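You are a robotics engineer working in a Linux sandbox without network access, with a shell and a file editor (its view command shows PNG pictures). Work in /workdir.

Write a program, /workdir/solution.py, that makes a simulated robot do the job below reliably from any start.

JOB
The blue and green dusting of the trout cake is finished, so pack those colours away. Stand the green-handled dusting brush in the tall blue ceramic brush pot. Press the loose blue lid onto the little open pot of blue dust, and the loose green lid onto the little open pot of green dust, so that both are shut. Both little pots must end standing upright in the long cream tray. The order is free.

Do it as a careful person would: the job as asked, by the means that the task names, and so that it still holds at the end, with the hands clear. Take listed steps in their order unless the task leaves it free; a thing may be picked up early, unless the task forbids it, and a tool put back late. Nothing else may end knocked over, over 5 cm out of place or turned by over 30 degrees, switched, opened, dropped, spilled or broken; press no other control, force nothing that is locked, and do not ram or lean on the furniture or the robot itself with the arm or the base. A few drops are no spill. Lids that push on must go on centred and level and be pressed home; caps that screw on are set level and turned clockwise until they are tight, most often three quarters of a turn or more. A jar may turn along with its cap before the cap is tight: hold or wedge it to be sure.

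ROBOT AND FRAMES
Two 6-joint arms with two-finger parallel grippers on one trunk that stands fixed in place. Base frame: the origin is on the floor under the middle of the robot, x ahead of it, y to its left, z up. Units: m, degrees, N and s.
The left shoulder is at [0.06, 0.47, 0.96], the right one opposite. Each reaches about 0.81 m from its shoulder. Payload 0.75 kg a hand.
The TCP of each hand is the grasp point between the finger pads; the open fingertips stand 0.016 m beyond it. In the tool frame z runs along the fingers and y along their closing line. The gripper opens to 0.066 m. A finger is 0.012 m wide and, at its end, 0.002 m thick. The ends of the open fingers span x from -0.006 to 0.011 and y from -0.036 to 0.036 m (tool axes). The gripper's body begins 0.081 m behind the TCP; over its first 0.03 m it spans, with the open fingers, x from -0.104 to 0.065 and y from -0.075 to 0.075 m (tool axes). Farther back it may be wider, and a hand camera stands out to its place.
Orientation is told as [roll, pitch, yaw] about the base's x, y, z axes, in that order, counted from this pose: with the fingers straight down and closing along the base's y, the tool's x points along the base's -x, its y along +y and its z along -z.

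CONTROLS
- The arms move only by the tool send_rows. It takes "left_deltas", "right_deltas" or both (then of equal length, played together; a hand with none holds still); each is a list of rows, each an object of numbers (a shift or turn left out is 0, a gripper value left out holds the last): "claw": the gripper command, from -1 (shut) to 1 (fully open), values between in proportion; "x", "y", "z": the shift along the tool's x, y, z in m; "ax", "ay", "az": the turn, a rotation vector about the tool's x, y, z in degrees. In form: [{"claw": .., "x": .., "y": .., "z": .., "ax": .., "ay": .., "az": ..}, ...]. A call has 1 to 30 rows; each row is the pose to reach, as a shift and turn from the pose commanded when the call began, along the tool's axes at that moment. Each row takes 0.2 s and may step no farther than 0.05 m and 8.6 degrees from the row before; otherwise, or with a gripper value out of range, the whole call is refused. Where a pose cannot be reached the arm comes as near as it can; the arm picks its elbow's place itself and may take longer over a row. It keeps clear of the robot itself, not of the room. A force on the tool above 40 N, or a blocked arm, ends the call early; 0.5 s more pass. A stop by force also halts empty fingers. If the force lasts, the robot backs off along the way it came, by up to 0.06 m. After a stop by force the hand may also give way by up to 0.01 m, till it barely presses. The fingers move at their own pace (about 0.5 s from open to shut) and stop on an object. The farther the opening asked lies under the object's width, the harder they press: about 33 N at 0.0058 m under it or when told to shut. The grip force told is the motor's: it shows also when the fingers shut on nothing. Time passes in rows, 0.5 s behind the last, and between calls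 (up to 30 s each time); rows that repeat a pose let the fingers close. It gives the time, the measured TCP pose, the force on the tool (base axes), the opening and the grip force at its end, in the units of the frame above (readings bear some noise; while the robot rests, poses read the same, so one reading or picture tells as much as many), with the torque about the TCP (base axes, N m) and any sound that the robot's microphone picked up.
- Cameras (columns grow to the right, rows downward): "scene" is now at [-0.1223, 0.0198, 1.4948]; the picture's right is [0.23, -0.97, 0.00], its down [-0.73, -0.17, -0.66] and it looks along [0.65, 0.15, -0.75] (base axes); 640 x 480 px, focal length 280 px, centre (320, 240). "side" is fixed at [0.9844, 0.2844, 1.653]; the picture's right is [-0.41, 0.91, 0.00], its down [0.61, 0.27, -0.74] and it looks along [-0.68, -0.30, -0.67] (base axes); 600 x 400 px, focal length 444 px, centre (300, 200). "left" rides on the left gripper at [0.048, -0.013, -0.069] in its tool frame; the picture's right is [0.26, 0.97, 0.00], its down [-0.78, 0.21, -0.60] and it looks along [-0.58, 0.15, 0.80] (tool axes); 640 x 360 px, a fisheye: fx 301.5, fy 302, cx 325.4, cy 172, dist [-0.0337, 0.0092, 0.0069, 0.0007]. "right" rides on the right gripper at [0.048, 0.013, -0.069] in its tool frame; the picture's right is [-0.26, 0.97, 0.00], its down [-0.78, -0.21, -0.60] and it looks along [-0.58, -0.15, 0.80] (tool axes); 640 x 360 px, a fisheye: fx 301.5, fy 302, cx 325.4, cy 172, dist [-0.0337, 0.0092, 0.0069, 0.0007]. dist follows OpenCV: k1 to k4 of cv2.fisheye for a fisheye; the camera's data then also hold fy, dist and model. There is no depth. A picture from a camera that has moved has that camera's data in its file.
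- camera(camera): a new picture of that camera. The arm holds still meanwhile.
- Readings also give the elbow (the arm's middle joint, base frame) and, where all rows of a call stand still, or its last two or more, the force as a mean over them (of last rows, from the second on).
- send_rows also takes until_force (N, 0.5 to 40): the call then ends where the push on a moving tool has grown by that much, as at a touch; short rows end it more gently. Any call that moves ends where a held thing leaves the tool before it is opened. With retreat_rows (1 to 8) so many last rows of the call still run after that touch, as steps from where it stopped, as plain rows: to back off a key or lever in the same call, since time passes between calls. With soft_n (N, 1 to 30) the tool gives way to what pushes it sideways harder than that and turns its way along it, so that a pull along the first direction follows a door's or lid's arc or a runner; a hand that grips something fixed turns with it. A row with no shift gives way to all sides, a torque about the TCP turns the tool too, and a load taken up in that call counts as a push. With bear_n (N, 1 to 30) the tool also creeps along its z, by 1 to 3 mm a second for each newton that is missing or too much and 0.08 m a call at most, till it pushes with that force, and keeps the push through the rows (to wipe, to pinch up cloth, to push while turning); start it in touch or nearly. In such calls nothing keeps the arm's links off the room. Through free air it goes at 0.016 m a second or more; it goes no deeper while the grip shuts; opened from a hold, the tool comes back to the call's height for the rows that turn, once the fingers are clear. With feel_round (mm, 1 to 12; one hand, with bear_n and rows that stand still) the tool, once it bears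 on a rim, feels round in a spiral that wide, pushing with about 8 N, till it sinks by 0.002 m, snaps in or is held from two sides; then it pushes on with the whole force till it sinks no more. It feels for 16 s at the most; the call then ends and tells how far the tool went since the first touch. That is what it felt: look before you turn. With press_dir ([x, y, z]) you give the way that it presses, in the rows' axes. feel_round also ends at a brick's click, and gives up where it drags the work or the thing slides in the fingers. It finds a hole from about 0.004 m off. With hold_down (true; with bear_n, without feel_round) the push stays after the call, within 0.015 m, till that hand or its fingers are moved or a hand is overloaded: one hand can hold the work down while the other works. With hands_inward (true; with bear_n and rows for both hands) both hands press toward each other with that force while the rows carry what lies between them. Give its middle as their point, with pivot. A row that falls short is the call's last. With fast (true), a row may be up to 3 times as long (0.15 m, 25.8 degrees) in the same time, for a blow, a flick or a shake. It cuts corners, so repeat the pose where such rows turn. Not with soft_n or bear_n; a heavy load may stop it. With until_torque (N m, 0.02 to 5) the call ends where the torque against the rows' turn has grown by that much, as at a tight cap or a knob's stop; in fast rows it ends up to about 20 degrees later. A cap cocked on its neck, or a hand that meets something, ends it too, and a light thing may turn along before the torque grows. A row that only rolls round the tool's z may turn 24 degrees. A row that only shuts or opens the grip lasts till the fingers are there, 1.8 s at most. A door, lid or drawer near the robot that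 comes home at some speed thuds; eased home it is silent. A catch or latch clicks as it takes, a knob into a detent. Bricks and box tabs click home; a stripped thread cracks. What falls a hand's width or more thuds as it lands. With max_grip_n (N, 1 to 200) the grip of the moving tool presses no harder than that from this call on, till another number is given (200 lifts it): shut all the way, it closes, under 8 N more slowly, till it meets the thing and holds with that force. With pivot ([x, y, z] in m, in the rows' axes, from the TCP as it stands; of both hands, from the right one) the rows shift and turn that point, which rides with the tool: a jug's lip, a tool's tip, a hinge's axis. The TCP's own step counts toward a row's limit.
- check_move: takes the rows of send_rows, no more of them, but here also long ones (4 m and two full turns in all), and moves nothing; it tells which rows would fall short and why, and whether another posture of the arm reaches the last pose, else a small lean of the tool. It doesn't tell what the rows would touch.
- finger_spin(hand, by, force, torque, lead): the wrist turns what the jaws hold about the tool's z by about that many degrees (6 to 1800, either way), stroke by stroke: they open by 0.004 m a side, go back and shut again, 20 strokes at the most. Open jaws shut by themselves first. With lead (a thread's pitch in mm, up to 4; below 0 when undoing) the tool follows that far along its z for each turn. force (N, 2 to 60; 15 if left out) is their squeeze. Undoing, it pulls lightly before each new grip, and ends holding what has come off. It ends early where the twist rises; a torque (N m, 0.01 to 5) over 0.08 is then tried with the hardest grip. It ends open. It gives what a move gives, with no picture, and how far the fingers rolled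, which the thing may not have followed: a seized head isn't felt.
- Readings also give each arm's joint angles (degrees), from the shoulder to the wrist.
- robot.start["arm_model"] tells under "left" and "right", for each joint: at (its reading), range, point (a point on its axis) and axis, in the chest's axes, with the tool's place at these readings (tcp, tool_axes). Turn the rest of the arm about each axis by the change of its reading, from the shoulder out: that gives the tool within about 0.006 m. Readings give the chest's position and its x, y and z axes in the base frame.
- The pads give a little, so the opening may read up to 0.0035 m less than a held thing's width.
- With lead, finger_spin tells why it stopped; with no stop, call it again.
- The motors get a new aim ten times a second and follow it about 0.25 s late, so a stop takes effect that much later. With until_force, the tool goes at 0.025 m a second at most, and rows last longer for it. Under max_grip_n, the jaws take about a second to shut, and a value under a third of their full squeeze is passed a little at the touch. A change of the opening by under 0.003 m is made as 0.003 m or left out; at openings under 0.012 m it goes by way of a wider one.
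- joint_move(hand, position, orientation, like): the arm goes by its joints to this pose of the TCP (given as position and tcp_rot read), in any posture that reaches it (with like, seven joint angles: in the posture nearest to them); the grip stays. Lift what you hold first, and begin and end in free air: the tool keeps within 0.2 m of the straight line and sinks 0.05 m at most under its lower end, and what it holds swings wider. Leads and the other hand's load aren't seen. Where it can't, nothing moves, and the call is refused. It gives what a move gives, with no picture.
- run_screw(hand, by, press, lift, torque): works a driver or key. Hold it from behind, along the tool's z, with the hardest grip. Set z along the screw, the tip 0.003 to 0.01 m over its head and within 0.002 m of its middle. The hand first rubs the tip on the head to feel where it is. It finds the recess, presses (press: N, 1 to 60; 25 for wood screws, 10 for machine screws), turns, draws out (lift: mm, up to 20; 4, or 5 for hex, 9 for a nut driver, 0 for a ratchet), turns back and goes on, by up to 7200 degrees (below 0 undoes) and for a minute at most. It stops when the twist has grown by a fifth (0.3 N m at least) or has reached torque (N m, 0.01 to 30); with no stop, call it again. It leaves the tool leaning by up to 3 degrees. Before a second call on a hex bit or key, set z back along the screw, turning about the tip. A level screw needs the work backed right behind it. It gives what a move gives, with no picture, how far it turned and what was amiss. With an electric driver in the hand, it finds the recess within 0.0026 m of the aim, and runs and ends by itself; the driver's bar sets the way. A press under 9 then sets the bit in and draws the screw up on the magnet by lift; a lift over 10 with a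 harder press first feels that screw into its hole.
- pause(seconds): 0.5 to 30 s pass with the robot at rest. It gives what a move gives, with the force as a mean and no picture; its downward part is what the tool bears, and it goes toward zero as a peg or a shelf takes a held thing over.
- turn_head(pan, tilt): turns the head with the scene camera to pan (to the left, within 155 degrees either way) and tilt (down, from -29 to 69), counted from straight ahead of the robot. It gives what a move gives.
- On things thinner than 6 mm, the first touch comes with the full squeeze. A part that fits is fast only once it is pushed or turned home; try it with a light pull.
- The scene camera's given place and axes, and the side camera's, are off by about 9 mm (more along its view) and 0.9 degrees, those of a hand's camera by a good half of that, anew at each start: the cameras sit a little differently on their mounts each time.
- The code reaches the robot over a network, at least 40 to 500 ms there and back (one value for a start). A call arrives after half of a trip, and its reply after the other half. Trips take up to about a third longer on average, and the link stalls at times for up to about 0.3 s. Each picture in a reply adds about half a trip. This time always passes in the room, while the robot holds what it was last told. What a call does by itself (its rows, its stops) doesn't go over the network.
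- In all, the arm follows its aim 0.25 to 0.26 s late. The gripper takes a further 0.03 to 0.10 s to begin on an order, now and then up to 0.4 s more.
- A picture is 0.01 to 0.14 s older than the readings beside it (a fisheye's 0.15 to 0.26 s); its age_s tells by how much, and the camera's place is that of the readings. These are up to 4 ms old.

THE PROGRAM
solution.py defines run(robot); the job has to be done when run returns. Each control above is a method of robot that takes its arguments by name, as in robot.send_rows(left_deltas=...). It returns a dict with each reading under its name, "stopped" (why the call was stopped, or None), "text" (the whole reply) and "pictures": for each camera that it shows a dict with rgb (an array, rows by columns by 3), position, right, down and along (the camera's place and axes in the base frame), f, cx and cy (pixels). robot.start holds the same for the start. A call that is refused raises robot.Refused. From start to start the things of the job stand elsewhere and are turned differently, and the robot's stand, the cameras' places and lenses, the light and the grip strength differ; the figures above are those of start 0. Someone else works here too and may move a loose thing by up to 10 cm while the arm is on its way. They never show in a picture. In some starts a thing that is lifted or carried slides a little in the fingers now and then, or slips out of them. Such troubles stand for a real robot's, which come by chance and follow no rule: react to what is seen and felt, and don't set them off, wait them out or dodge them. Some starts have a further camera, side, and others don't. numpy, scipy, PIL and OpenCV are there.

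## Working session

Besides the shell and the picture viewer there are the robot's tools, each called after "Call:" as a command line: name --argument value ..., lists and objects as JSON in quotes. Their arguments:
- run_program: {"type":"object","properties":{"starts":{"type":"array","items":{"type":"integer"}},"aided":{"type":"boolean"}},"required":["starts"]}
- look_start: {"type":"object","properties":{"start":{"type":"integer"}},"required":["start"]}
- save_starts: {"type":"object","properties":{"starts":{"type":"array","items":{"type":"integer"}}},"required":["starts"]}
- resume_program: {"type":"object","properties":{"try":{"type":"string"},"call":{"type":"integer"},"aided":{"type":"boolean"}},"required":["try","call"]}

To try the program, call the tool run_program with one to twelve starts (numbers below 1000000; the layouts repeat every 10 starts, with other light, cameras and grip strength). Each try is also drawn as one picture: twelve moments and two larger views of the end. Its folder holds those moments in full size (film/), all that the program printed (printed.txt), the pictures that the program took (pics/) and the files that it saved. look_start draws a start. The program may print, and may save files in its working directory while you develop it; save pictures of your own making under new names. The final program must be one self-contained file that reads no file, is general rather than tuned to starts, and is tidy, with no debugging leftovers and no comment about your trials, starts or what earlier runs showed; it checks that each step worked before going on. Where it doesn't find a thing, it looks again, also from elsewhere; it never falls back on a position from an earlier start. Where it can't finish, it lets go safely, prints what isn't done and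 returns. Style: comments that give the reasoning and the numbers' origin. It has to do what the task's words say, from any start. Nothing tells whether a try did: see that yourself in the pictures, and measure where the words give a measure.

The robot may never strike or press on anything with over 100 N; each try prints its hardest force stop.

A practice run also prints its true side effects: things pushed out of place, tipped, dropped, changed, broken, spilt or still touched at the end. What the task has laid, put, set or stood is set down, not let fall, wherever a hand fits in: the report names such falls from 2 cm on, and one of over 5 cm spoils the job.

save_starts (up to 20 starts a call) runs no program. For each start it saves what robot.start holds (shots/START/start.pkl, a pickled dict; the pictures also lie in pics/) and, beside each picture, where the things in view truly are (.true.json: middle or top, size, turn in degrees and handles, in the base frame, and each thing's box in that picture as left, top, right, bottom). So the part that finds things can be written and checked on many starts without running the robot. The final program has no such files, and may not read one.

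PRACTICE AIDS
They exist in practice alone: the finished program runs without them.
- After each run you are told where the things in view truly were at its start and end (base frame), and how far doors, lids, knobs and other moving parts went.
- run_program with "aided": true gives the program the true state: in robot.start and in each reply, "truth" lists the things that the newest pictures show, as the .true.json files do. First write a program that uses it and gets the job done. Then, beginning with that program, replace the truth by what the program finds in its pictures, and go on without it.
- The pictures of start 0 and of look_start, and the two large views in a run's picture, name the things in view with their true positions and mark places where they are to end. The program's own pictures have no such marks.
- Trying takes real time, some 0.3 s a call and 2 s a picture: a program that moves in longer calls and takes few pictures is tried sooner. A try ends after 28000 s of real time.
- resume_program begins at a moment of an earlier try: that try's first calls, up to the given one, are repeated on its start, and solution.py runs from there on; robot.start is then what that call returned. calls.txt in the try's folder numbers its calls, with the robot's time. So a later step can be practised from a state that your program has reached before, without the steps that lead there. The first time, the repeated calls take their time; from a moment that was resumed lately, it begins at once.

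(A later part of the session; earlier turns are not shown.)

View /workdir/end048_0.png

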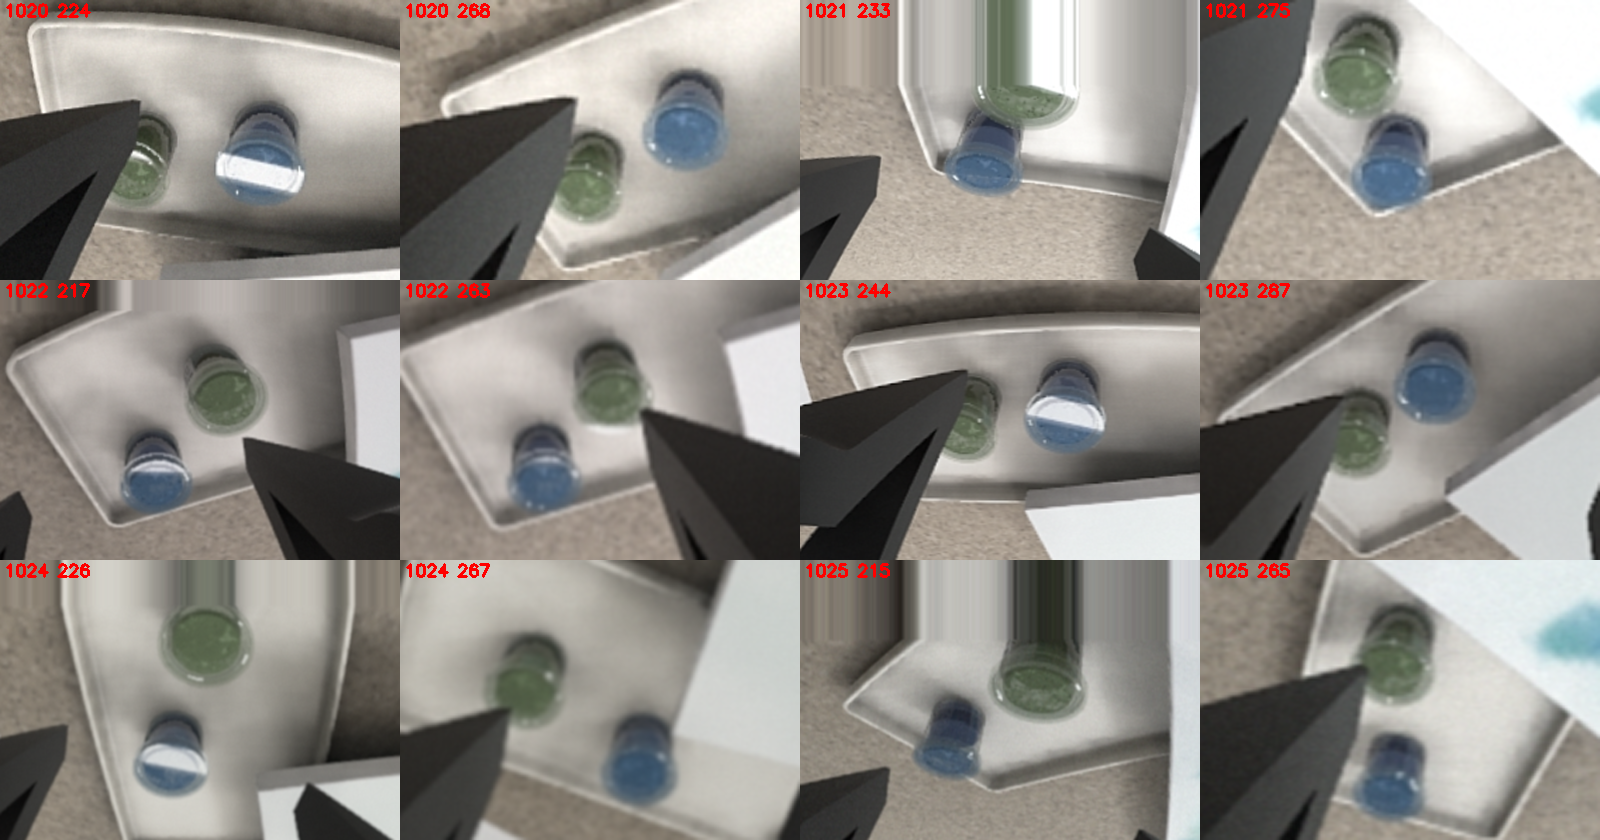

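View /workdir/end048_1.png

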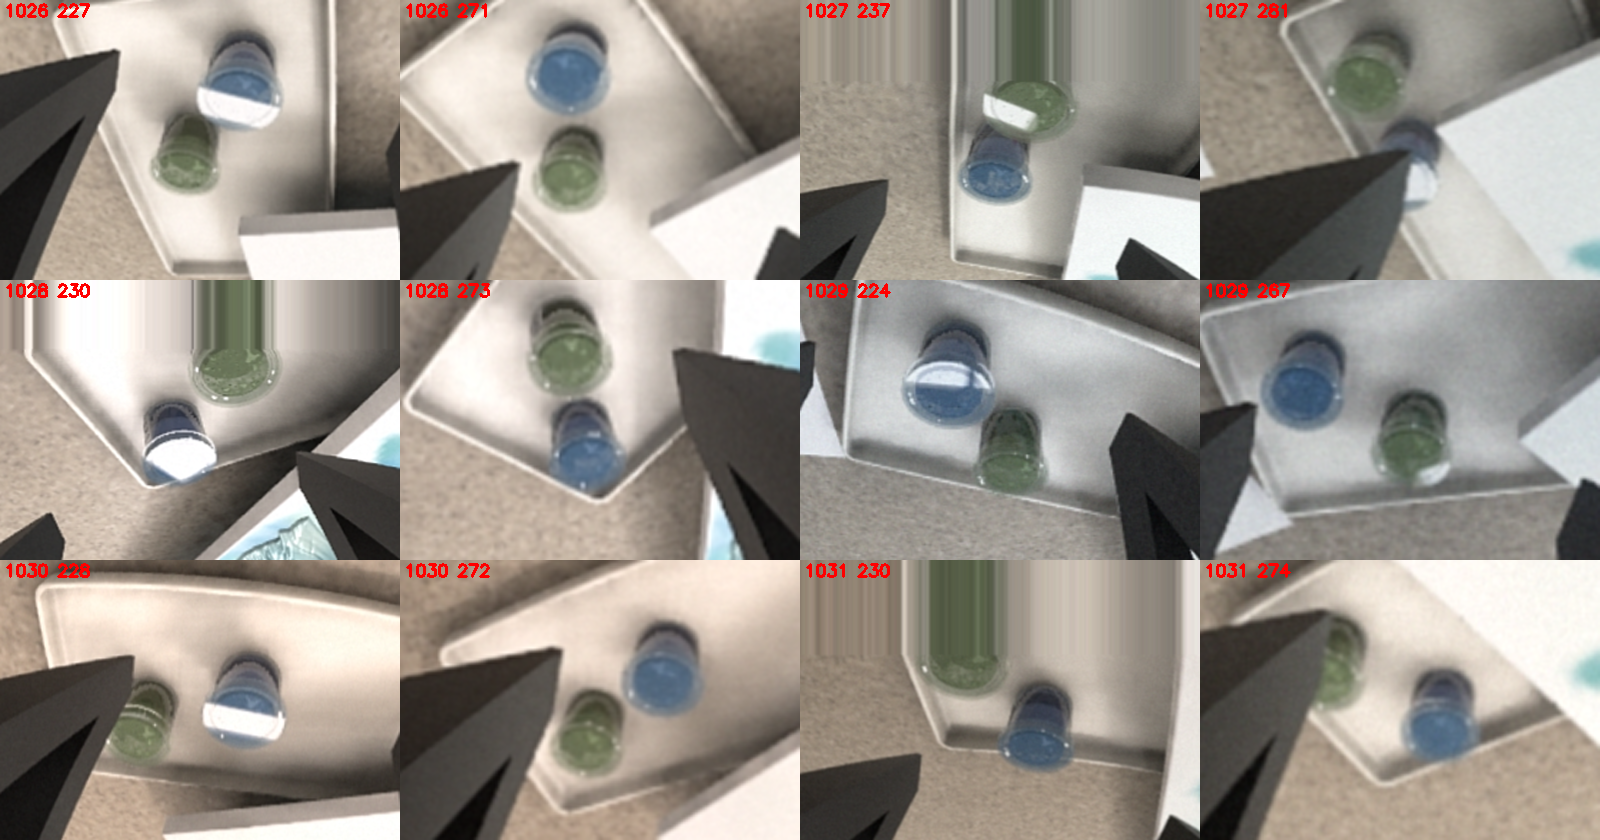

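Call:
run_program --starts '[20418,31337,47206,58115,69024,70933,81842,92751,103660,114569,125478,136387]'

```text
start 20418: the program ran to its end; ended at 437 s after 230 calls; force stops 0; side effects: none; picture: runs/049_start20418/film.png
truly, at the start (base frame, m): dusting brush middle [0.324, -0.157, 0.908], turned -3.0 degrees; brush pot middle [0.391, -0.277, 0.954], turned -115.0 degrees; blue dust pot middle [0.567, -0.151, 0.963], turned 51.0 degrees; pot tray top [0.582, -0.206, 0.904], turned 157.0 degrees; green dust pot middle [0.538, -0.061, 0.963], turned 25.0 degrees; black pot lid middle [0.385, 0.529, 0.929], turned 84.0 degrees; black dust pot middle [0.385, 0.529, 0.915], turned 84.0 degrees; yellow pot lid middle [0.393, 0.618, 0.929], turned 84.0 degrees; yellow dust pot middle [0.393, 0.618, 0.915], turned 84.0 degrees; flat brush middle [0.389, -0.401, 0.905], turned -90.0 degrees; pink pot lid middle [0.368, -0.45, 0.904], turned 84.0 degrees; white dust pot middle [0.401, 0.698, 0.915], turned 84.0 degrees; water glass middle [0.571, 0.58, 0.939], turned 84.0 degrees; green pot lid middle [0.491, -0.025, 0.952], turned 84.0 degrees; pink dust pot middle [0.311, -0.57, 0.916], turned 104.0 degrees; pot tray middle [0.582, -0.206, 0.908], turned 157.0 degrees
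truly, at the end (base frame, m): dusting brush middle [0.404, -0.261, 0.999], turned -24.0 degrees; brush pot middle [0.391, -0.277, 0.954], turned -115.0 degrees; blue dust pot middle [0.659, -0.219, 0.919], turned 42.0 degrees; pot tray top [0.582, -0.206, 0.904], turned 157.0 degrees; green dust pot middle [0.609, -0.237, 0.919], turned 9.0 degrees; black pot lid middle [0.385, 0.529, 0.929], turned 84.0 degrees; pink dust pot middle [0.311, -0.57, 0.916], turned 104.0 degrees; black dust pot middle [0.385, 0.529, 0.915], turned 84.0 degrees; pink pot lid middle [0.368, -0.45, 0.904], turned 84.0 degrees; yellow pot lid middle [0.393, 0.618, 0.929], turned 84.0 degrees; flat brush middle [0.389, -0.401, 0.905], turned -90.0 degrees; work sheet middle [0.393, -0.553, 0.901], its own corners [[0.532, -0.757, 0.902], [0.544, -0.357, 0.902], [0.254, -0.349, 0.901], [0.242, -0.748, 0.901]], 100% lying open; yellow dust pot middle [0.393, 0.618, 0.915], turned 84.0 degrees; mixing dish middle [0.449, -0.543, 0.909], turned 84.0 degrees; white dust pot middle [0.401, 0.698, 0.915], turned 84.0 degrees; water glass middle [0.571, 0.58, 0.939], turned 84.0 degrees
truly, parts that move: wooden turntable turns from 0 (shut) to 360 (open) degrees: -0 at the start, -0.6 to 0.3 on the way, -0.5 at the end
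Both pots are shut and stand in the tray; the brush stands in its pot.

start 31337: the program ran to its end; ended at 508 s after 228 calls; force stops 0; side effects: none; picture: runs/049_start31337/film.png
truly, at the start (base frame, m): dusting brush middle [0.337, -0.531, 0.899], turned 0.0 degrees; brush pot middle [0.335, -0.668, 0.945], turned 87.0 degrees; blue dust pot middle [0.579, -0.512, 0.955], turned 54.0 degrees; green dust pot middle [0.546, -0.424, 0.955], turned 28.0 degrees; teal pot lid middle [0.371, 0.406, 0.92], turned 87.0 degrees; teal dust pot middle [0.371, 0.406, 0.907], turned 87.0 degrees; white pot lid middle [0.368, 0.327, 0.92], turned 87.0 degrees; white dust pot middle [0.368, 0.327, 0.907], turned 87.0 degrees; green pot lid middle [0.496, -0.39, 0.943], turned 87.0 degrees; yellow pot lid middle [0.364, 0.247, 0.92], turned 87.0 degrees; yellow dust pot middle [0.364, 0.247, 0.907], turned 87.0 degrees; trout cake middle [0.587, -0.277, 0.981], turned 112.0 degrees; ramekin middle [0.555, 0.478, 0.916], turned 87.0 degrees; sponge middle [0.559, 0.348, 0.909]; wooden turntable middle [0.552, -0.252, 0.92], turned to -0.0 degrees (shut 0.0, open 360.0); blue pot lid middle [0.603, -0.465, 0.943], turned 87.0 degrees
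truly, at the end (base frame, m): dusting brush middle [0.355, -0.673, 0.99], turned -114.0 degrees; brush pot middle [0.335, -0.669, 0.945], turned 88.0 degrees; blue dust pot middle [0.657, -0.574, 0.911], turned 24.0 degrees; green dust pot middle [0.605, -0.585, 0.911], turned -24.0 degrees; teal pot lid middle [0.371, 0.406, 0.92], turned 87.0 degrees; teal dust pot middle [0.371, 0.406, 0.907], turned 87.0 degrees; white pot lid middle [0.368, 0.327, 0.92], turned 87.0 degrees; white dust pot middle [0.368, 0.327, 0.907], turned 87.0 degrees; yellow pot lid middle [0.364, 0.247, 0.92], turned 87.0 degrees; yellow dust pot middle [0.364, 0.247, 0.907], turned 87.0 degrees; ramekin middle [0.555, 0.478, 0.916], turned 87.0 degrees; sponge middle [0.559, 0.348, 0.909]; pot tray middle [0.579, -0.57, 0.9], turned 12.0 degrees; trout cake middle [0.587, -0.276, 0.981], turned 113.0 degrees; green pot lid middle [0.605, -0.585, 0.924], turned 18.0 degrees; black pot lid middle [0.36, 0.157, 0.92], turned 87.0 degrees
truly, parts that move: wooden turntable turns from 0 (shut) to 360 (open) degrees: -0 at the start, -0 to 1 on the way, 0.8 at the end
Both pots are shut and stand in the tray; the brush stands in its pot.

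start 47206: the program ran to its end; ended at 508 s after 240 calls; force stops 0; side effects: none; picture: runs/049_start47206/film.png
truly, at the start (base frame, m): dusting brush middle [0.409, 0.204, 0.909], turned 1.0 degrees; brush pot middle [0.41, 0.067, 0.955], turned 89.0 degrees; blue dust pot middle [0.651, 0.227, 0.965], turned 56.0 degrees; pot tray top [0.595, 0.146, 0.906], turned -159.0 degrees; green dust pot middle [0.616, 0.314, 0.965], turned 30.0 degrees; pink dust pot middle [0.426, -0.209, 0.917], turned 109.0 degrees; green pot lid middle [0.566, 0.348, 0.953], turned 89.0 degrees; work sheet middle [0.507, -0.186, 0.903], its own corners [[0.66, -0.38, 0.904], [0.643, 0.02, 0.903], [0.353, 0.007, 0.903], [0.371, -0.392, 0.903]], 100% lying open; pot tray middle [0.595, 0.146, 0.91], turned -159.0 degrees; flat brush middle [0.491, -0.036, 0.907], turned -85.0 degrees
truly, at the end (base frame, m): dusting brush middle [0.43, 0.062, 1.0], turned -106.0 degrees; brush pot middle [0.41, 0.066, 0.955], turned 89.0 degrees; blue dust pot middle [0.574, 0.119, 0.921], turned 44.0 degrees; pot tray top [0.595, 0.146, 0.906], turned -159.0 degrees; green dust pot middle [0.529, 0.141, 0.921], turned 11.0 degrees; trout cake middle [0.654, 0.463, 0.991], turned 114.0 degrees; pink dust pot middle [0.426, -0.209, 0.917], turned 109.0 degrees; wooden turntable middle [0.619, 0.486, 0.93], turned to 0.3 degrees (shut 0.0, open 360.0); cake board middle [0.666, 0.464, 0.945], turned 114.0 degrees; work sheet middle [0.507, -0.186, 0.903], its own corners [[0.66, -0.38, 0.904], [0.643, 0.02, 0.903], [0.353, 0.007, 0.903], [0.371, -0.392, 0.903]], 100% lying open
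truly, parts that move: wooden turntable turns from 0 (shut) to 360 (open) degrees: -0 at the start, -0.2 to 0.8 on the way, 0.3 at the end
Both pots are shut and stand in the tray; the brush stands in its pot.

start 58115: the program ran to its end; ended at 451 s after 224 calls; force stops 0; side effects: none; picture: runs/049_start58115/film.png
truly, at the start (base frame, m): dusting brush middle [0.34, 0.115, 0.898], turned 10.0 degrees; brush pot middle [0.36, -0.021, 0.944], turned 97.0 degrees; blue dust pot middle [0.576, 0.172, 0.954], turned 64.0 degrees; pot tray top [0.62, 0.108, 0.894], turned -34.0 degrees; green dust pot middle [0.529, 0.253, 0.954], turned 38.0 degrees; green pot lid middle [0.474, 0.279, 0.942], turned 97.0 degrees; trout cake middle [0.546, 0.406, 0.979], turned 122.0 degrees; pink dust pot middle [0.416, -0.291, 0.906], turned 117.0 degrees; wooden turntable middle [0.508, 0.424, 0.918], turned to -0.0 degrees (shut 0.0, open 360.0); cake board middle [0.557, 0.409, 0.933], turned 122.0 degrees; blue pot lid middle [0.592, 0.223, 0.942], turned 97.0 degrees; work sheet middle [0.492, -0.257, 0.892], its own corners [[0.672, -0.427, 0.892], [0.597, -0.034, 0.892], [0.312, -0.088, 0.892], [0.387, -0.481, 0.892]], 100% lying open; mixing dish middle [0.545, -0.236, 0.899], turned 97.0 degrees; pink pot lid middle [0.446, -0.162, 0.894], turned 97.0 degrees
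truly, at the end (base frame, m): dusting brush middle [0.381, -0.024, 0.989], turned -107.0 degrees; brush pot middle [0.36, -0.023, 0.944], turned 97.0 degrees; blue dust pot middle [0.604, 0.091, 0.91], turned 39.0 degrees; pot tray top [0.62, 0.108, 0.894], turned -34.0 degrees; green dust pot middle [0.653, 0.085, 0.91], turned 30.0 degrees; trout cake middle [0.546, 0.406, 0.979], turned 123.0 degrees; wooden turntable middle [0.508, 0.424, 0.918], turned to 1.0 degrees (shut 0.0, open 360.0); pink dust pot middle [0.416, -0.291, 0.906], turned 117.0 degrees; cake board middle [0.557, 0.41, 0.933], turned 123.0 degrees; work sheet middle [0.492, -0.257, 0.892], its own corners [[0.672, -0.427, 0.892], [0.597, -0.034, 0.892], [0.312, -0.088, 0.892], [0.387, -0.481, 0.892]], 100% lying open; black dust pot middle [0.252, 0.797, 0.906], turned 97.0 degrees; mixing dish middle [0.545, -0.236, 0.899], turned 97.0 degrees; pink pot lid middle [0.446, -0.162, 0.894], turned 97.0 degrees
truly, parts that move: wooden turntable turns from 0 (shut) to 360 (open) degrees: -0 at the start, -0 to 1.1 on the way, 1 at the end
Both pots are shut and stand in the tray; the brush stands in its pot.

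start 69024: the program ran to its end; ended at 438 s after 233 calls; force stops 0; side effects: none; picture: runs/049_start69024/film.png
truly, at the start (base frame, m): dusting brush middle [0.325, 0.21, 0.913], turned 6.0 degrees; brush pot middle [0.336, 0.073, 0.959], turned 93.0 degrees; blue dust pot middle [0.564, 0.252, 0.969], turned 60.0 degrees; pot tray top [0.515, 0.155, 0.91], turned -161.0 degrees; green dust pot middle [0.522, 0.336, 0.969], turned 34.0 degrees; green pot lid middle [0.47, 0.365, 0.957], turned 93.0 degrees; pink dust pot middle [0.374, -0.201, 0.921], turned 113.0 degrees; blue pot lid middle [0.583, 0.301, 0.957], turned 93.0 degrees; trout cake middle [0.549, 0.487, 0.995], turned 118.0 degrees; pot tray middle [0.515, 0.155, 0.914], turned -161.0 degrees; wooden turntable middle [0.512, 0.508, 0.934], turned to -0.0 degrees (shut 0.0, open 360.0); cake board middle [0.561, 0.489, 0.949], turned 118.0 degrees; work sheet middle [0.453, -0.171, 0.907], its own corners [[0.621, -0.352, 0.908], [0.572, 0.045, 0.907], [0.285, 0.009, 0.907], [0.334, -0.388, 0.907]], 100% lying open
truly, at the end (base frame, m): dusting brush middle [0.357, 0.069, 1.004], turned -98.0 degrees; brush pot middle [0.336, 0.072, 0.959], turned 93.0 degrees; blue dust pot middle [0.555, 0.151, 0.925], turned 52.0 degrees; pot tray top [0.515, 0.155, 0.91], turned -161.0 degrees; green dust pot middle [0.471, 0.143, 0.925], turned 13.0 degrees; trout cake middle [0.55, 0.488, 0.995], turned 120.0 degrees; wooden turntable middle [0.512, 0.508, 0.934], turned to 2.4 degrees (shut 0.0, open 360.0); cake board middle [0.561, 0.491, 0.949], turned 120.0 degrees; pink dust pot middle [0.374, -0.201, 0.921], turned 113.0 degrees; work sheet middle [0.453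, -0.171, 0.907], its own corners [[0.621, -0.352, 0.908], [0.572, 0.045, 0.907], [0.285, 0.009, 0.907], [0.334, -0.388, 0.907]], 100% lying open; green pot lid middle [0.471, 0.143, 0.938], turned 28.0 degrees
truly, parts that move: wooden turntable turns from 0 (shut) to 360 (open) degrees: -0 at the start, -0 to 2.5 on the way, 2.4 at the end
Both pots are shut and stand in the tray; the brush stands in its pot.

start 70933: the program ran to its end; ended at 464 s after 254 calls; force stops 0; side effects: none; picture: runs/049_start70933/film.png
truly, at the start (base frame, m): dusting brush middle [0.391, 0.134, 0.901], turned 2.0 degrees; brush pot middle [0.392, -0.004, 0.947], turned 89.0 degrees; blue dust pot middle [0.633, 0.158, 0.957], turned 56.0 degrees; pot tray top [0.563, 0.104, 0.897], turned -74.0 degrees; green dust pot middle [0.597, 0.245, 0.957], turned 30.0 degrees; pink dust pot middle [0.41, -0.279, 0.909], turned 109.0 degrees; green pot lid middle [0.547, 0.278, 0.945], turned 89.0 degrees; work sheet middle [0.49, -0.256, 0.895], its own corners [[0.644, -0.449, 0.895], [0.625, -0.049, 0.895], [0.336, -0.063, 0.895], [0.355, -0.462, 0.895]], 100% lying open; trout cake middle [0.635, 0.393, 0.982], turned 114.0 degrees; mixing dish middle [0.545, -0.242, 0.902], turned 89.0 degrees; wooden turntable middle [0.6, 0.417, 0.921], turned to -0.0 degrees (shut 0.0, open 360.0); pink pot lid middle [0.457, -0.155, 0.897], turned 89.0 degrees; pot tray middle [0.563, 0.104, 0.901], turned -74.0 degrees; blue pot lid middle [0.655, 0.206, 0.945], turned 89.0 degrees
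truly, at the end (base frame, m): dusting brush middle [0.412, -0.009, 0.992], turned -122.0 degrees; brush pot middle [0.392, -0.004, 0.947], turned 89.0 degrees; blue dust pot middle [0.534, 0.117, 0.913], turned 48.0 degrees; pot tray top [0.563, 0.104, 0.897], turned -74.0 degrees; green dust pot middle [0.561, 0.052, 0.913], turned 6.0 degrees; pink dust pot middle [0.41, -0.279, 0.909], turned 109.0 degrees; trout cake middle [0.636, 0.394, 0.982], turned 115.0 degrees; wooden turntable middle [0.6, 0.417, 0.921], turned to 1.4 degrees (shut 0.0, open 360.0); work sheet middle [0.49, -0.256, 0.895], its own corners [[0.644, -0.449, 0.895], [0.625, -0.049, 0.895], [0.336, -0.063, 0.895], [0.355, -0.462, 0.895]], 100% lying open; cake board middle [0.648, 0.396, 0.936], turned 115.0 degrees; mixing dish middle [0.545, -0.242, 0.902], turned 89.0 degrees; pink pot lid middle [0.457, -0.155, 0.897], turned 89.0 degrees
truly, parts that move: wooden turntable turns from 0 (shut) to 360 (open) degrees: -0 at the start, -0 to 1.5 on the way, 1.4 at the end
Both pots are shut and stand in the tray; the brush stands in its pot.

start 81842: the program ran to its end; ended at 534 s after 229 calls; force stops 0; side effects: none; picture: runs/049_start81842/film.png
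truly, at the start (base frame, m): dusting brush middle [0.323, -0.557, 0.904], turned -2.0 degrees; brush pot middle [0.316, -0.694, 0.95], turned 85.0 degrees; blue dust pot middle [0.566, -0.547, 0.96], turned 52.0 degrees; pot tray top [0.549, -0.624, 0.9], turned 110.0 degrees; green dust pot middle [0.536, -0.458, 0.96], turned 26.0 degrees; teal pot lid middle [0.393, 0.378, 0.925], turned 85.0 degrees; teal dust pot middle [0.393, 0.378, 0.912], turned 85.0 degrees; white pot lid middle [0.386, 0.299, 0.925], turned 85.0 degrees; green pot lid middle [0.487, -0.422, 0.948], turned 85.0 degrees; white dust pot middle [0.386, 0.299, 0.912], turned 85.0 degrees; trout cake middle [0.582, -0.312, 0.985], turned 110.0 degrees; yellow pot lid middle [0.379, 0.219, 0.925], turned 85.0 degrees; wooden turntable middle [0.549, -0.287, 0.924], turned to -0.0 degrees (shut 0.0, open 360.0); yellow dust pot middle [0.379, 0.219, 0.912], turned 85.0 degrees; ramekin middle [0.578, 0.443, 0.92], turned 85.0 degrees; cake board middle [0.594, -0.311, 0.939], turned 110.0 degrees
truly, at the end (base frame, m): dusting brush middle [0.334, -0.704, 0.995], turned -123.0 degrees; brush pot middle [0.316, -0.695, 0.95], turned 85.0 degrees; blue dust pot middle [0.593, -0.686, 0.916], turned 40.0 degrees; pot tray top [0.549, -0.624, 0.9], turned 110.0 degrees; green dust pot middle [0.549, -0.653, 0.916], turned 5.0 degrees; teal pot lid middle [0.393, 0.378, 0.925], turned 85.0 degrees; teal dust pot middle [0.393, 0.378, 0.912], turned 85.0 degrees; white pot lid middle [0.386, 0.299, 0.925], turned 85.0 degrees; white dust pot middle [0.386, 0.299, 0.912], turned 85.0 degrees; yellow pot lid middle [0.379, 0.219, 0.925], turned 85.0 degrees; yellow dust pot middle [0.379,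 0.219, 0.912], turned 85.0 degrees; trout cake middle [0.583, -0.312, 0.985], turned 111.0 degrees; ramekin middle [0.578, 0.443, 0.92], turned 85.0 degrees; green pot lid middle [0.549, -0.653, 0.929], turned 45.0 degrees; wooden turntable middle [0.549, -0.287, 0.924], turned to 0.6 degrees (shut 0.0, open 360.0); pot tray middle [0.549, -0.624, 0.904], turned 110.0 degrees
truly, parts that move: wooden turntable turns from 0 (shut) to 360 (open) degrees: -0 at the start, -0 to 0.8 on the way, 0.6 at the end
Both pots are shut and stand in the tray; the brush stands in its pot.

start 92751: the program ran to its end; ended at 490 s after 238 calls; force stops 0; side effects: none; picture: runs/049_start92751/film.png
truly, at the start (base frame, m): dusting brush middle [0.365, 0.174, 0.899], turned 9.0 degrees; brush pot middle [0.45, 0.065, 0.945], turned -174.0 degrees; blue dust pot middle [0.602, 0.23, 0.954], turned 63.0 degrees; pot tray top [0.616, 0.185, 0.895], turned 111.0 degrees; green dust pot middle [0.556, 0.311, 0.954], turned 37.0 degrees; green pot lid middle [0.502, 0.338, 0.943], turned 96.0 degrees; pink dust pot middle [0.436, -0.232, 0.907], turned 116.0 degrees; trout cake middle [0.574, 0.463, 0.98], turned 121.0 degrees; wooden turntable middle [0.537, 0.482, 0.919], turned to -0.0 degrees (shut 0.0, open 360.0); blue pot lid middle [0.618, 0.28, 0.943], turned 96.0 degrees; cake board middle [0.586, 0.467, 0.934], turned 121.0 degrees; work sheet middle [0.513, -0.199, 0.892], its own corners [[0.691, -0.37, 0.893], [0.621, 0.023, 0.893], [0.336, -0.027, 0.892], [0.405, -0.421, 0.892]], 100% lying open
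truly, at the end (base frame, m): dusting brush middle [0.47, 0.06, 0.99], turned -118.0 degrees; brush pot middle [0.45, 0.065, 0.945], turned -174.0 degrees; blue dust pot middle [0.66, 0.146, 0.91], turned 46.0 degrees; pot tray top [0.616, 0.185, 0.895], turned 111.0 degrees; green dust pot middle [0.62, 0.108, 0.91], turned 22.0 degrees; trout cake middle [0.575, 0.464, 0.98], turned 122.0 degrees; wooden turntable middle [0.537, 0.482, 0.919], turned to 0.9 degrees (shut 0.0, open 360.0); cake board middle [0.586, 0.467, 0.934], turned 122.0 degrees; pink dust pot middle [0.436, -0.232, 0.907], turned 116.0 degrees; work sheet middle [0.513, -0.199, 0.892], its own corners [[0.691, -0.37, 0.893], [0.621, 0.023, 0.893], [0.336, -0.027, 0.892], [0.405, -0.421, 0.892]], 100% lying open
truly, parts that move: wooden turntable turns from 0 (shut) to 360 (open) degrees: -0 at the start, -0 to 1.1 on the way, 0.9 at the end
Both pots are shut and stand in the tray; the brush stands in its pot.

start 103660: the program ran to its end; ended at 439 s after 239 calls; force stops 0; side effects: none; picture: runs/049_start103660/film.png
truly, at the start (base frame, m): dusting brush middle [0.377, 0.164, 0.903], turned 2.0 degrees; brush pot middle [0.38, 0.027, 0.949], turned 89.0 degrees; blue dust pot middle [0.619, 0.192, 0.959], turned 56.0 degrees; pot tray top [0.512, 0.162, 0.9], turned -84.0 degrees; green dust pot middle [0.582, 0.278, 0.959], turned 30.0 degrees; pink dust pot middle [0.401, -0.248, 0.911], turned 109.0 degrees; green pot lid middle [0.531, 0.311, 0.947], turned 89.0 degrees; pot tray middle [0.512, 0.162, 0.904], turned -84.0 degrees; work sheet middle [0.481, -0.224, 0.897], its own corners [[0.638, -0.415, 0.897], [0.614, -0.015, 0.897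], [0.324, -0.033, 0.897], [0.348, -0.432, 0.897]], 100% lying open; mixing dish middle [0.536, -0.209, 0.904], turned 89.0 degrees; blue pot lid middle [0.641, 0.24, 0.947], turned 89.0 degrees
truly, at the end (base frame, m): dusting brush middle [0.398, 0.018, 0.995], turned -120.0 degrees; brush pot middle [0.379, 0.026, 0.949], turned 90.0 degrees; blue dust pot middle [0.501, 0.148, 0.915], turned 48.0 degrees; pot tray top [0.512, 0.162, 0.9], turned -84.0 degrees; green dust pot middle [0.521, 0.1, 0.915], turned 13.0 degrees; trout cake middle [0.619, 0.428, 0.984], turned 116.0 degrees; pink dust pot middle [0.401, -0.248, 0.911], turned 109.0 degrees; wooden turntable middle [0.583, 0.45, 0.924], turned to 1.5 degrees (shut 0.0, open 360.0); cake board middle [0.63, 0.43, 0.939], turned 116.0 degrees; work sheet middle [0.481, -0.224, 0.897], its own corners [[0.638, -0.415, 0.897], [0.614, -0.015, 0.897], [0.324, -0.033, 0.897], [0.348, -0.432, 0.897]], 100% lying open; mixing dish middle [0.536, -0.209, 0.904], turned 89.0 degrees
truly, parts that move: wooden turntable turns from 0 (shut) to 360 (open) degrees: -0 at the start, -0 to 1.7 on the way, 1.5 at the end
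Both pots are shut and stand in the tray; the brush stands in its pot.

start 114569: the program ran to its end; ended at 473 s after 238 calls; force stops 0; side effects: none; picture: runs/049_start114569/film.png
truly, at the start (base frame, m): dusting brush middle [0.341, 0.157, 0.912], turned 4.0 degrees; brush pot middle [0.347, 0.019, 0.958], turned 91.0 degrees; blue dust pot middle [0.581, 0.191, 0.968], turned 58.0 degrees; pot tray top [0.53, 0.104, 0.908], turned 79.0 degrees; green dust pot middle [0.542, 0.276, 0.968], turned 32.0 degrees; pink dust pot middle [0.376, -0.255, 0.92], turned 111.0 degrees; green pot lid middle [0.491, 0.307, 0.956], turned 91.0 degrees; work sheet middle [0.456, -0.229, 0.906], its own corners [[0.618, -0.415, 0.906], [0.582, -0.017, 0.906], [0.294, -0.042, 0.906], [0.329, -0.441, 0.906]], 100% lying open; pot tray middle [0.53, 0.104, 0.912], turned 79.0 degrees; blue pot lid middle [0.602, 0.239, 0.956], turned 91.0 degrees; mixing dish middle [0.51, -0.213, 0.913], turned 91.0 degrees; trout cake middle [0.574, 0.426, 0.993], turned 116.0 degrees; wooden turntable middle [0.538, 0.448, 0.932], turned to -0.0 degrees (shut 0.0, open 360.0); pink pot lid middle [0.419, -0.129, 0.908], turned 91.0 degrees; cake board middle [0.586, 0.428, 0.947], turned 116.0 degrees
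truly, at the end (base frame, m): dusting brush middle [0.367, 0.012, 1.003], turned -140.0 degrees; brush pot middle [0.347, 0.019, 0.958], turned 91.0 degrees; blue dust pot middle [0.497, 0.042, 0.924], turned 48.0 degrees; pot tray top [0.53, 0.104, 0.908], turned 79.0 degrees; green dust pot middle [0.537, 0.072, 0.924], turned 14.0 degrees; trout cake middle [0.574, 0.427, 0.993], turned 117.0 degrees; wooden turntable middle [0.538, 0.448, 0.932], turned to 1.2 degrees (shut 0.0, open 360.0); pink dust pot middle [0.376, -0.255, 0.92], turned 111.0 degrees; cake board middle [0.586, 0.429, 0.947], turned 117.0 degrees; work sheet middle [0.456, -0.229, 0.906], its own corners [[0.618, -0.415, 0.906], [0.582, -0.017, 0.906], [0.294, -0.042, 0.906], [0.329, -0.441, 0.906]], 100% lying open; mixing dish middle [0.51, -0.213, 0.913], turned 91.0 degrees; pink pot lid middle [0.419, -0.129, 0.908], turned 91.0 degrees
truly, parts that move: wooden turntable turns from 0 (shut) to 360 (open) degrees: -0 at the start, -0 to 1.4 on the way, 1.2 at the end
Both pots are shut and stand in the tray; the brush stands in its pot.

start 125478: the program ran to its end; ended at 429 s after 238 calls; force stops 0; side effects: none; picture: runs/049_start125478/film.png
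truly, at the start (base frame, m): dusting brush middle [0.324, -0.157, 0.916], turned -3.0 degrees; brush pot middle [0.391, -0.277, 0.962], turned -115.0 degrees; blue dust pot middle [0.567, -0.151, 0.971], turned 51.0 degrees; pot tray top [0.582, -0.206, 0.912], turned 157.0 degrees; green dust pot middle [0.538, -0.061, 0.971], turned 25.0 degrees; black pot lid middle [0.385, 0.529, 0.937], turned 84.0 degrees; black dust pot middle [0.385, 0.529, 0.923], turned 84.0 degrees; yellow pot lid middle [0.393, 0.618, 0.937], turned 84.0 degrees; yellow dust pot middle [0.393, 0.618, 0.923], turned 84.0 degrees; flat brush middle [0.389, -0.401, 0.913], turned -90.0 degrees; pink pot lid middle [0.368, -0.45, 0.912], turned 84.0 degrees; white dust pot middle [0.401, 0.698, 0.923], turned 84.0 degrees; water glass middle [0.571, 0.58, 0.947], turned 84.0 degrees; green pot lid middle [0.491, -0.025, 0.96], turned 84.0 degrees; teal dust pot middle [0.409, 0.777, 0.923], turned 84.0 degrees; pink dust pot middle [0.311, -0.57, 0.924], turned 104.0 degrees
truly, at the end (base frame, m): dusting brush middle [0.402, -0.26, 1.007], turned -16.0 degrees; brush pot middle [0.391, -0.277, 0.962], turned -115.0 degrees; blue dust pot middle [0.658, -0.212, 0.927], turned 48.0 degrees; pot tray top [0.582, -0.206, 0.912], turned 157.0 degrees; green dust pot middle [0.61, -0.237, 0.927], turned 9.0 degrees; black pot lid middle [0.385, 0.529, 0.937], turned 84.0 degrees; pink dust pot middle [0.311, -0.57, 0.924], turned 104.0 degrees; black dust pot middle [0.385, 0.529, 0.923], turned 84.0 degrees; pink pot lid middle [0.368, -0.45, 0.912], turned 84.0 degrees; flat brush middle [0.389, -0.401, 0.913], turned -90.0 degrees; yellow pot lid middle [0.393, 0.618, 0.937], turned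 84.0 degrees; work sheet middle [0.393, -0.553, 0.909], its own corners [[0.532, -0.757, 0.91], [0.544, -0.357, 0.91], [0.254, -0.349, 0.909], [0.242, -0.748, 0.909]], 100% lying open; yellow dust pot middle [0.393, 0.618, 0.923], turned 84.0 degrees; mixing dish middle [0.449, -0.543, 0.917], turned 84.0 degrees; white dust pot middle [0.401, 0.698, 0.923], turned 84.0 degrees; water glass middle [0.571, 0.58, 0.947], turned 84.0 degrees
truly, parts that move: wooden turntable turns from 0 (shut) to 360 (open) degrees: -0 at the start, -0.4 to 0.5 on the way, -0.1 at the end
Both pots are shut and stand in the tray; the brush stands in its pot.

start 136387: the program ran to its end; ended at 553 s after 236 calls; force stops 0; side effects: none; picture: runs/049_start136387/film.png
truly, at the start (base frame, m): dusting brush middle [0.42, 0.216, 0.913], turned 0.0 degrees; brush pot middle [0.418, 0.079, 0.959], turned 87.0 degrees; blue dust pot middle [0.662, 0.235, 0.969], turned 54.0 degrees; pot tray top [0.663, 0.177, 0.909], turned 12.0 degrees; green dust pot middle [0.629, 0.323, 0.969], turned 28.0 degrees; green pot lid middle [0.579, 0.357, 0.957], turned 87.0 degrees; pink dust pot middle [0.43, -0.197, 0.921], turned 107.0 degrees; work sheet middle [0.511, -0.175, 0.907], its own corners [[0.661, -0.372, 0.907], [0.651, 0.028, 0.907], [0.361, 0.021, 0.907], [0.371, -0.379, 0.907]], 100% lying open
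truly, at the end (base frame, m): dusting brush middle [0.438, 0.074, 1.004], turned -120.0 degrees; brush pot middle [0.418, 0.079, 0.959], turned 87.0 degrees; blue dust pot middle [0.671, 0.147, 0.925], turned 38.0 degrees; pot tray top [0.663, 0.177, 0.909], turned 12.0 degrees; green dust pot middle [0.594, 0.136, 0.925], turned 57.0 degrees; trout cake middle [0.67, 0.471, 0.994], turned 113.0 degrees; pink dust pot middle [0.43, -0.197, 0.921], turned 107.0 degrees; wooden turntable middle [0.636, 0.495, 0.933], turned to 0.9 degrees (shut 0.0, open 360.0); cake board middle [0.682, 0.473, 0.948], turned 113.0 degrees; work sheet middle [0.511, -0.175, 0.907], its own corners [[0.661, -0.372, 0.907], [0.651, 0.028, 0.907], [0.361, 0.021, 0.907], [0.371, -0.379, 0.907]], 100% lying open
truly, parts that move: wooden turntable turns from 0 (shut) to 360 (open) degrees: -0 at the start, -0.5 to 1 on the way, 0.9 at the end
Both pots are shut and stand in the tray; the brush stands in its pot.
```

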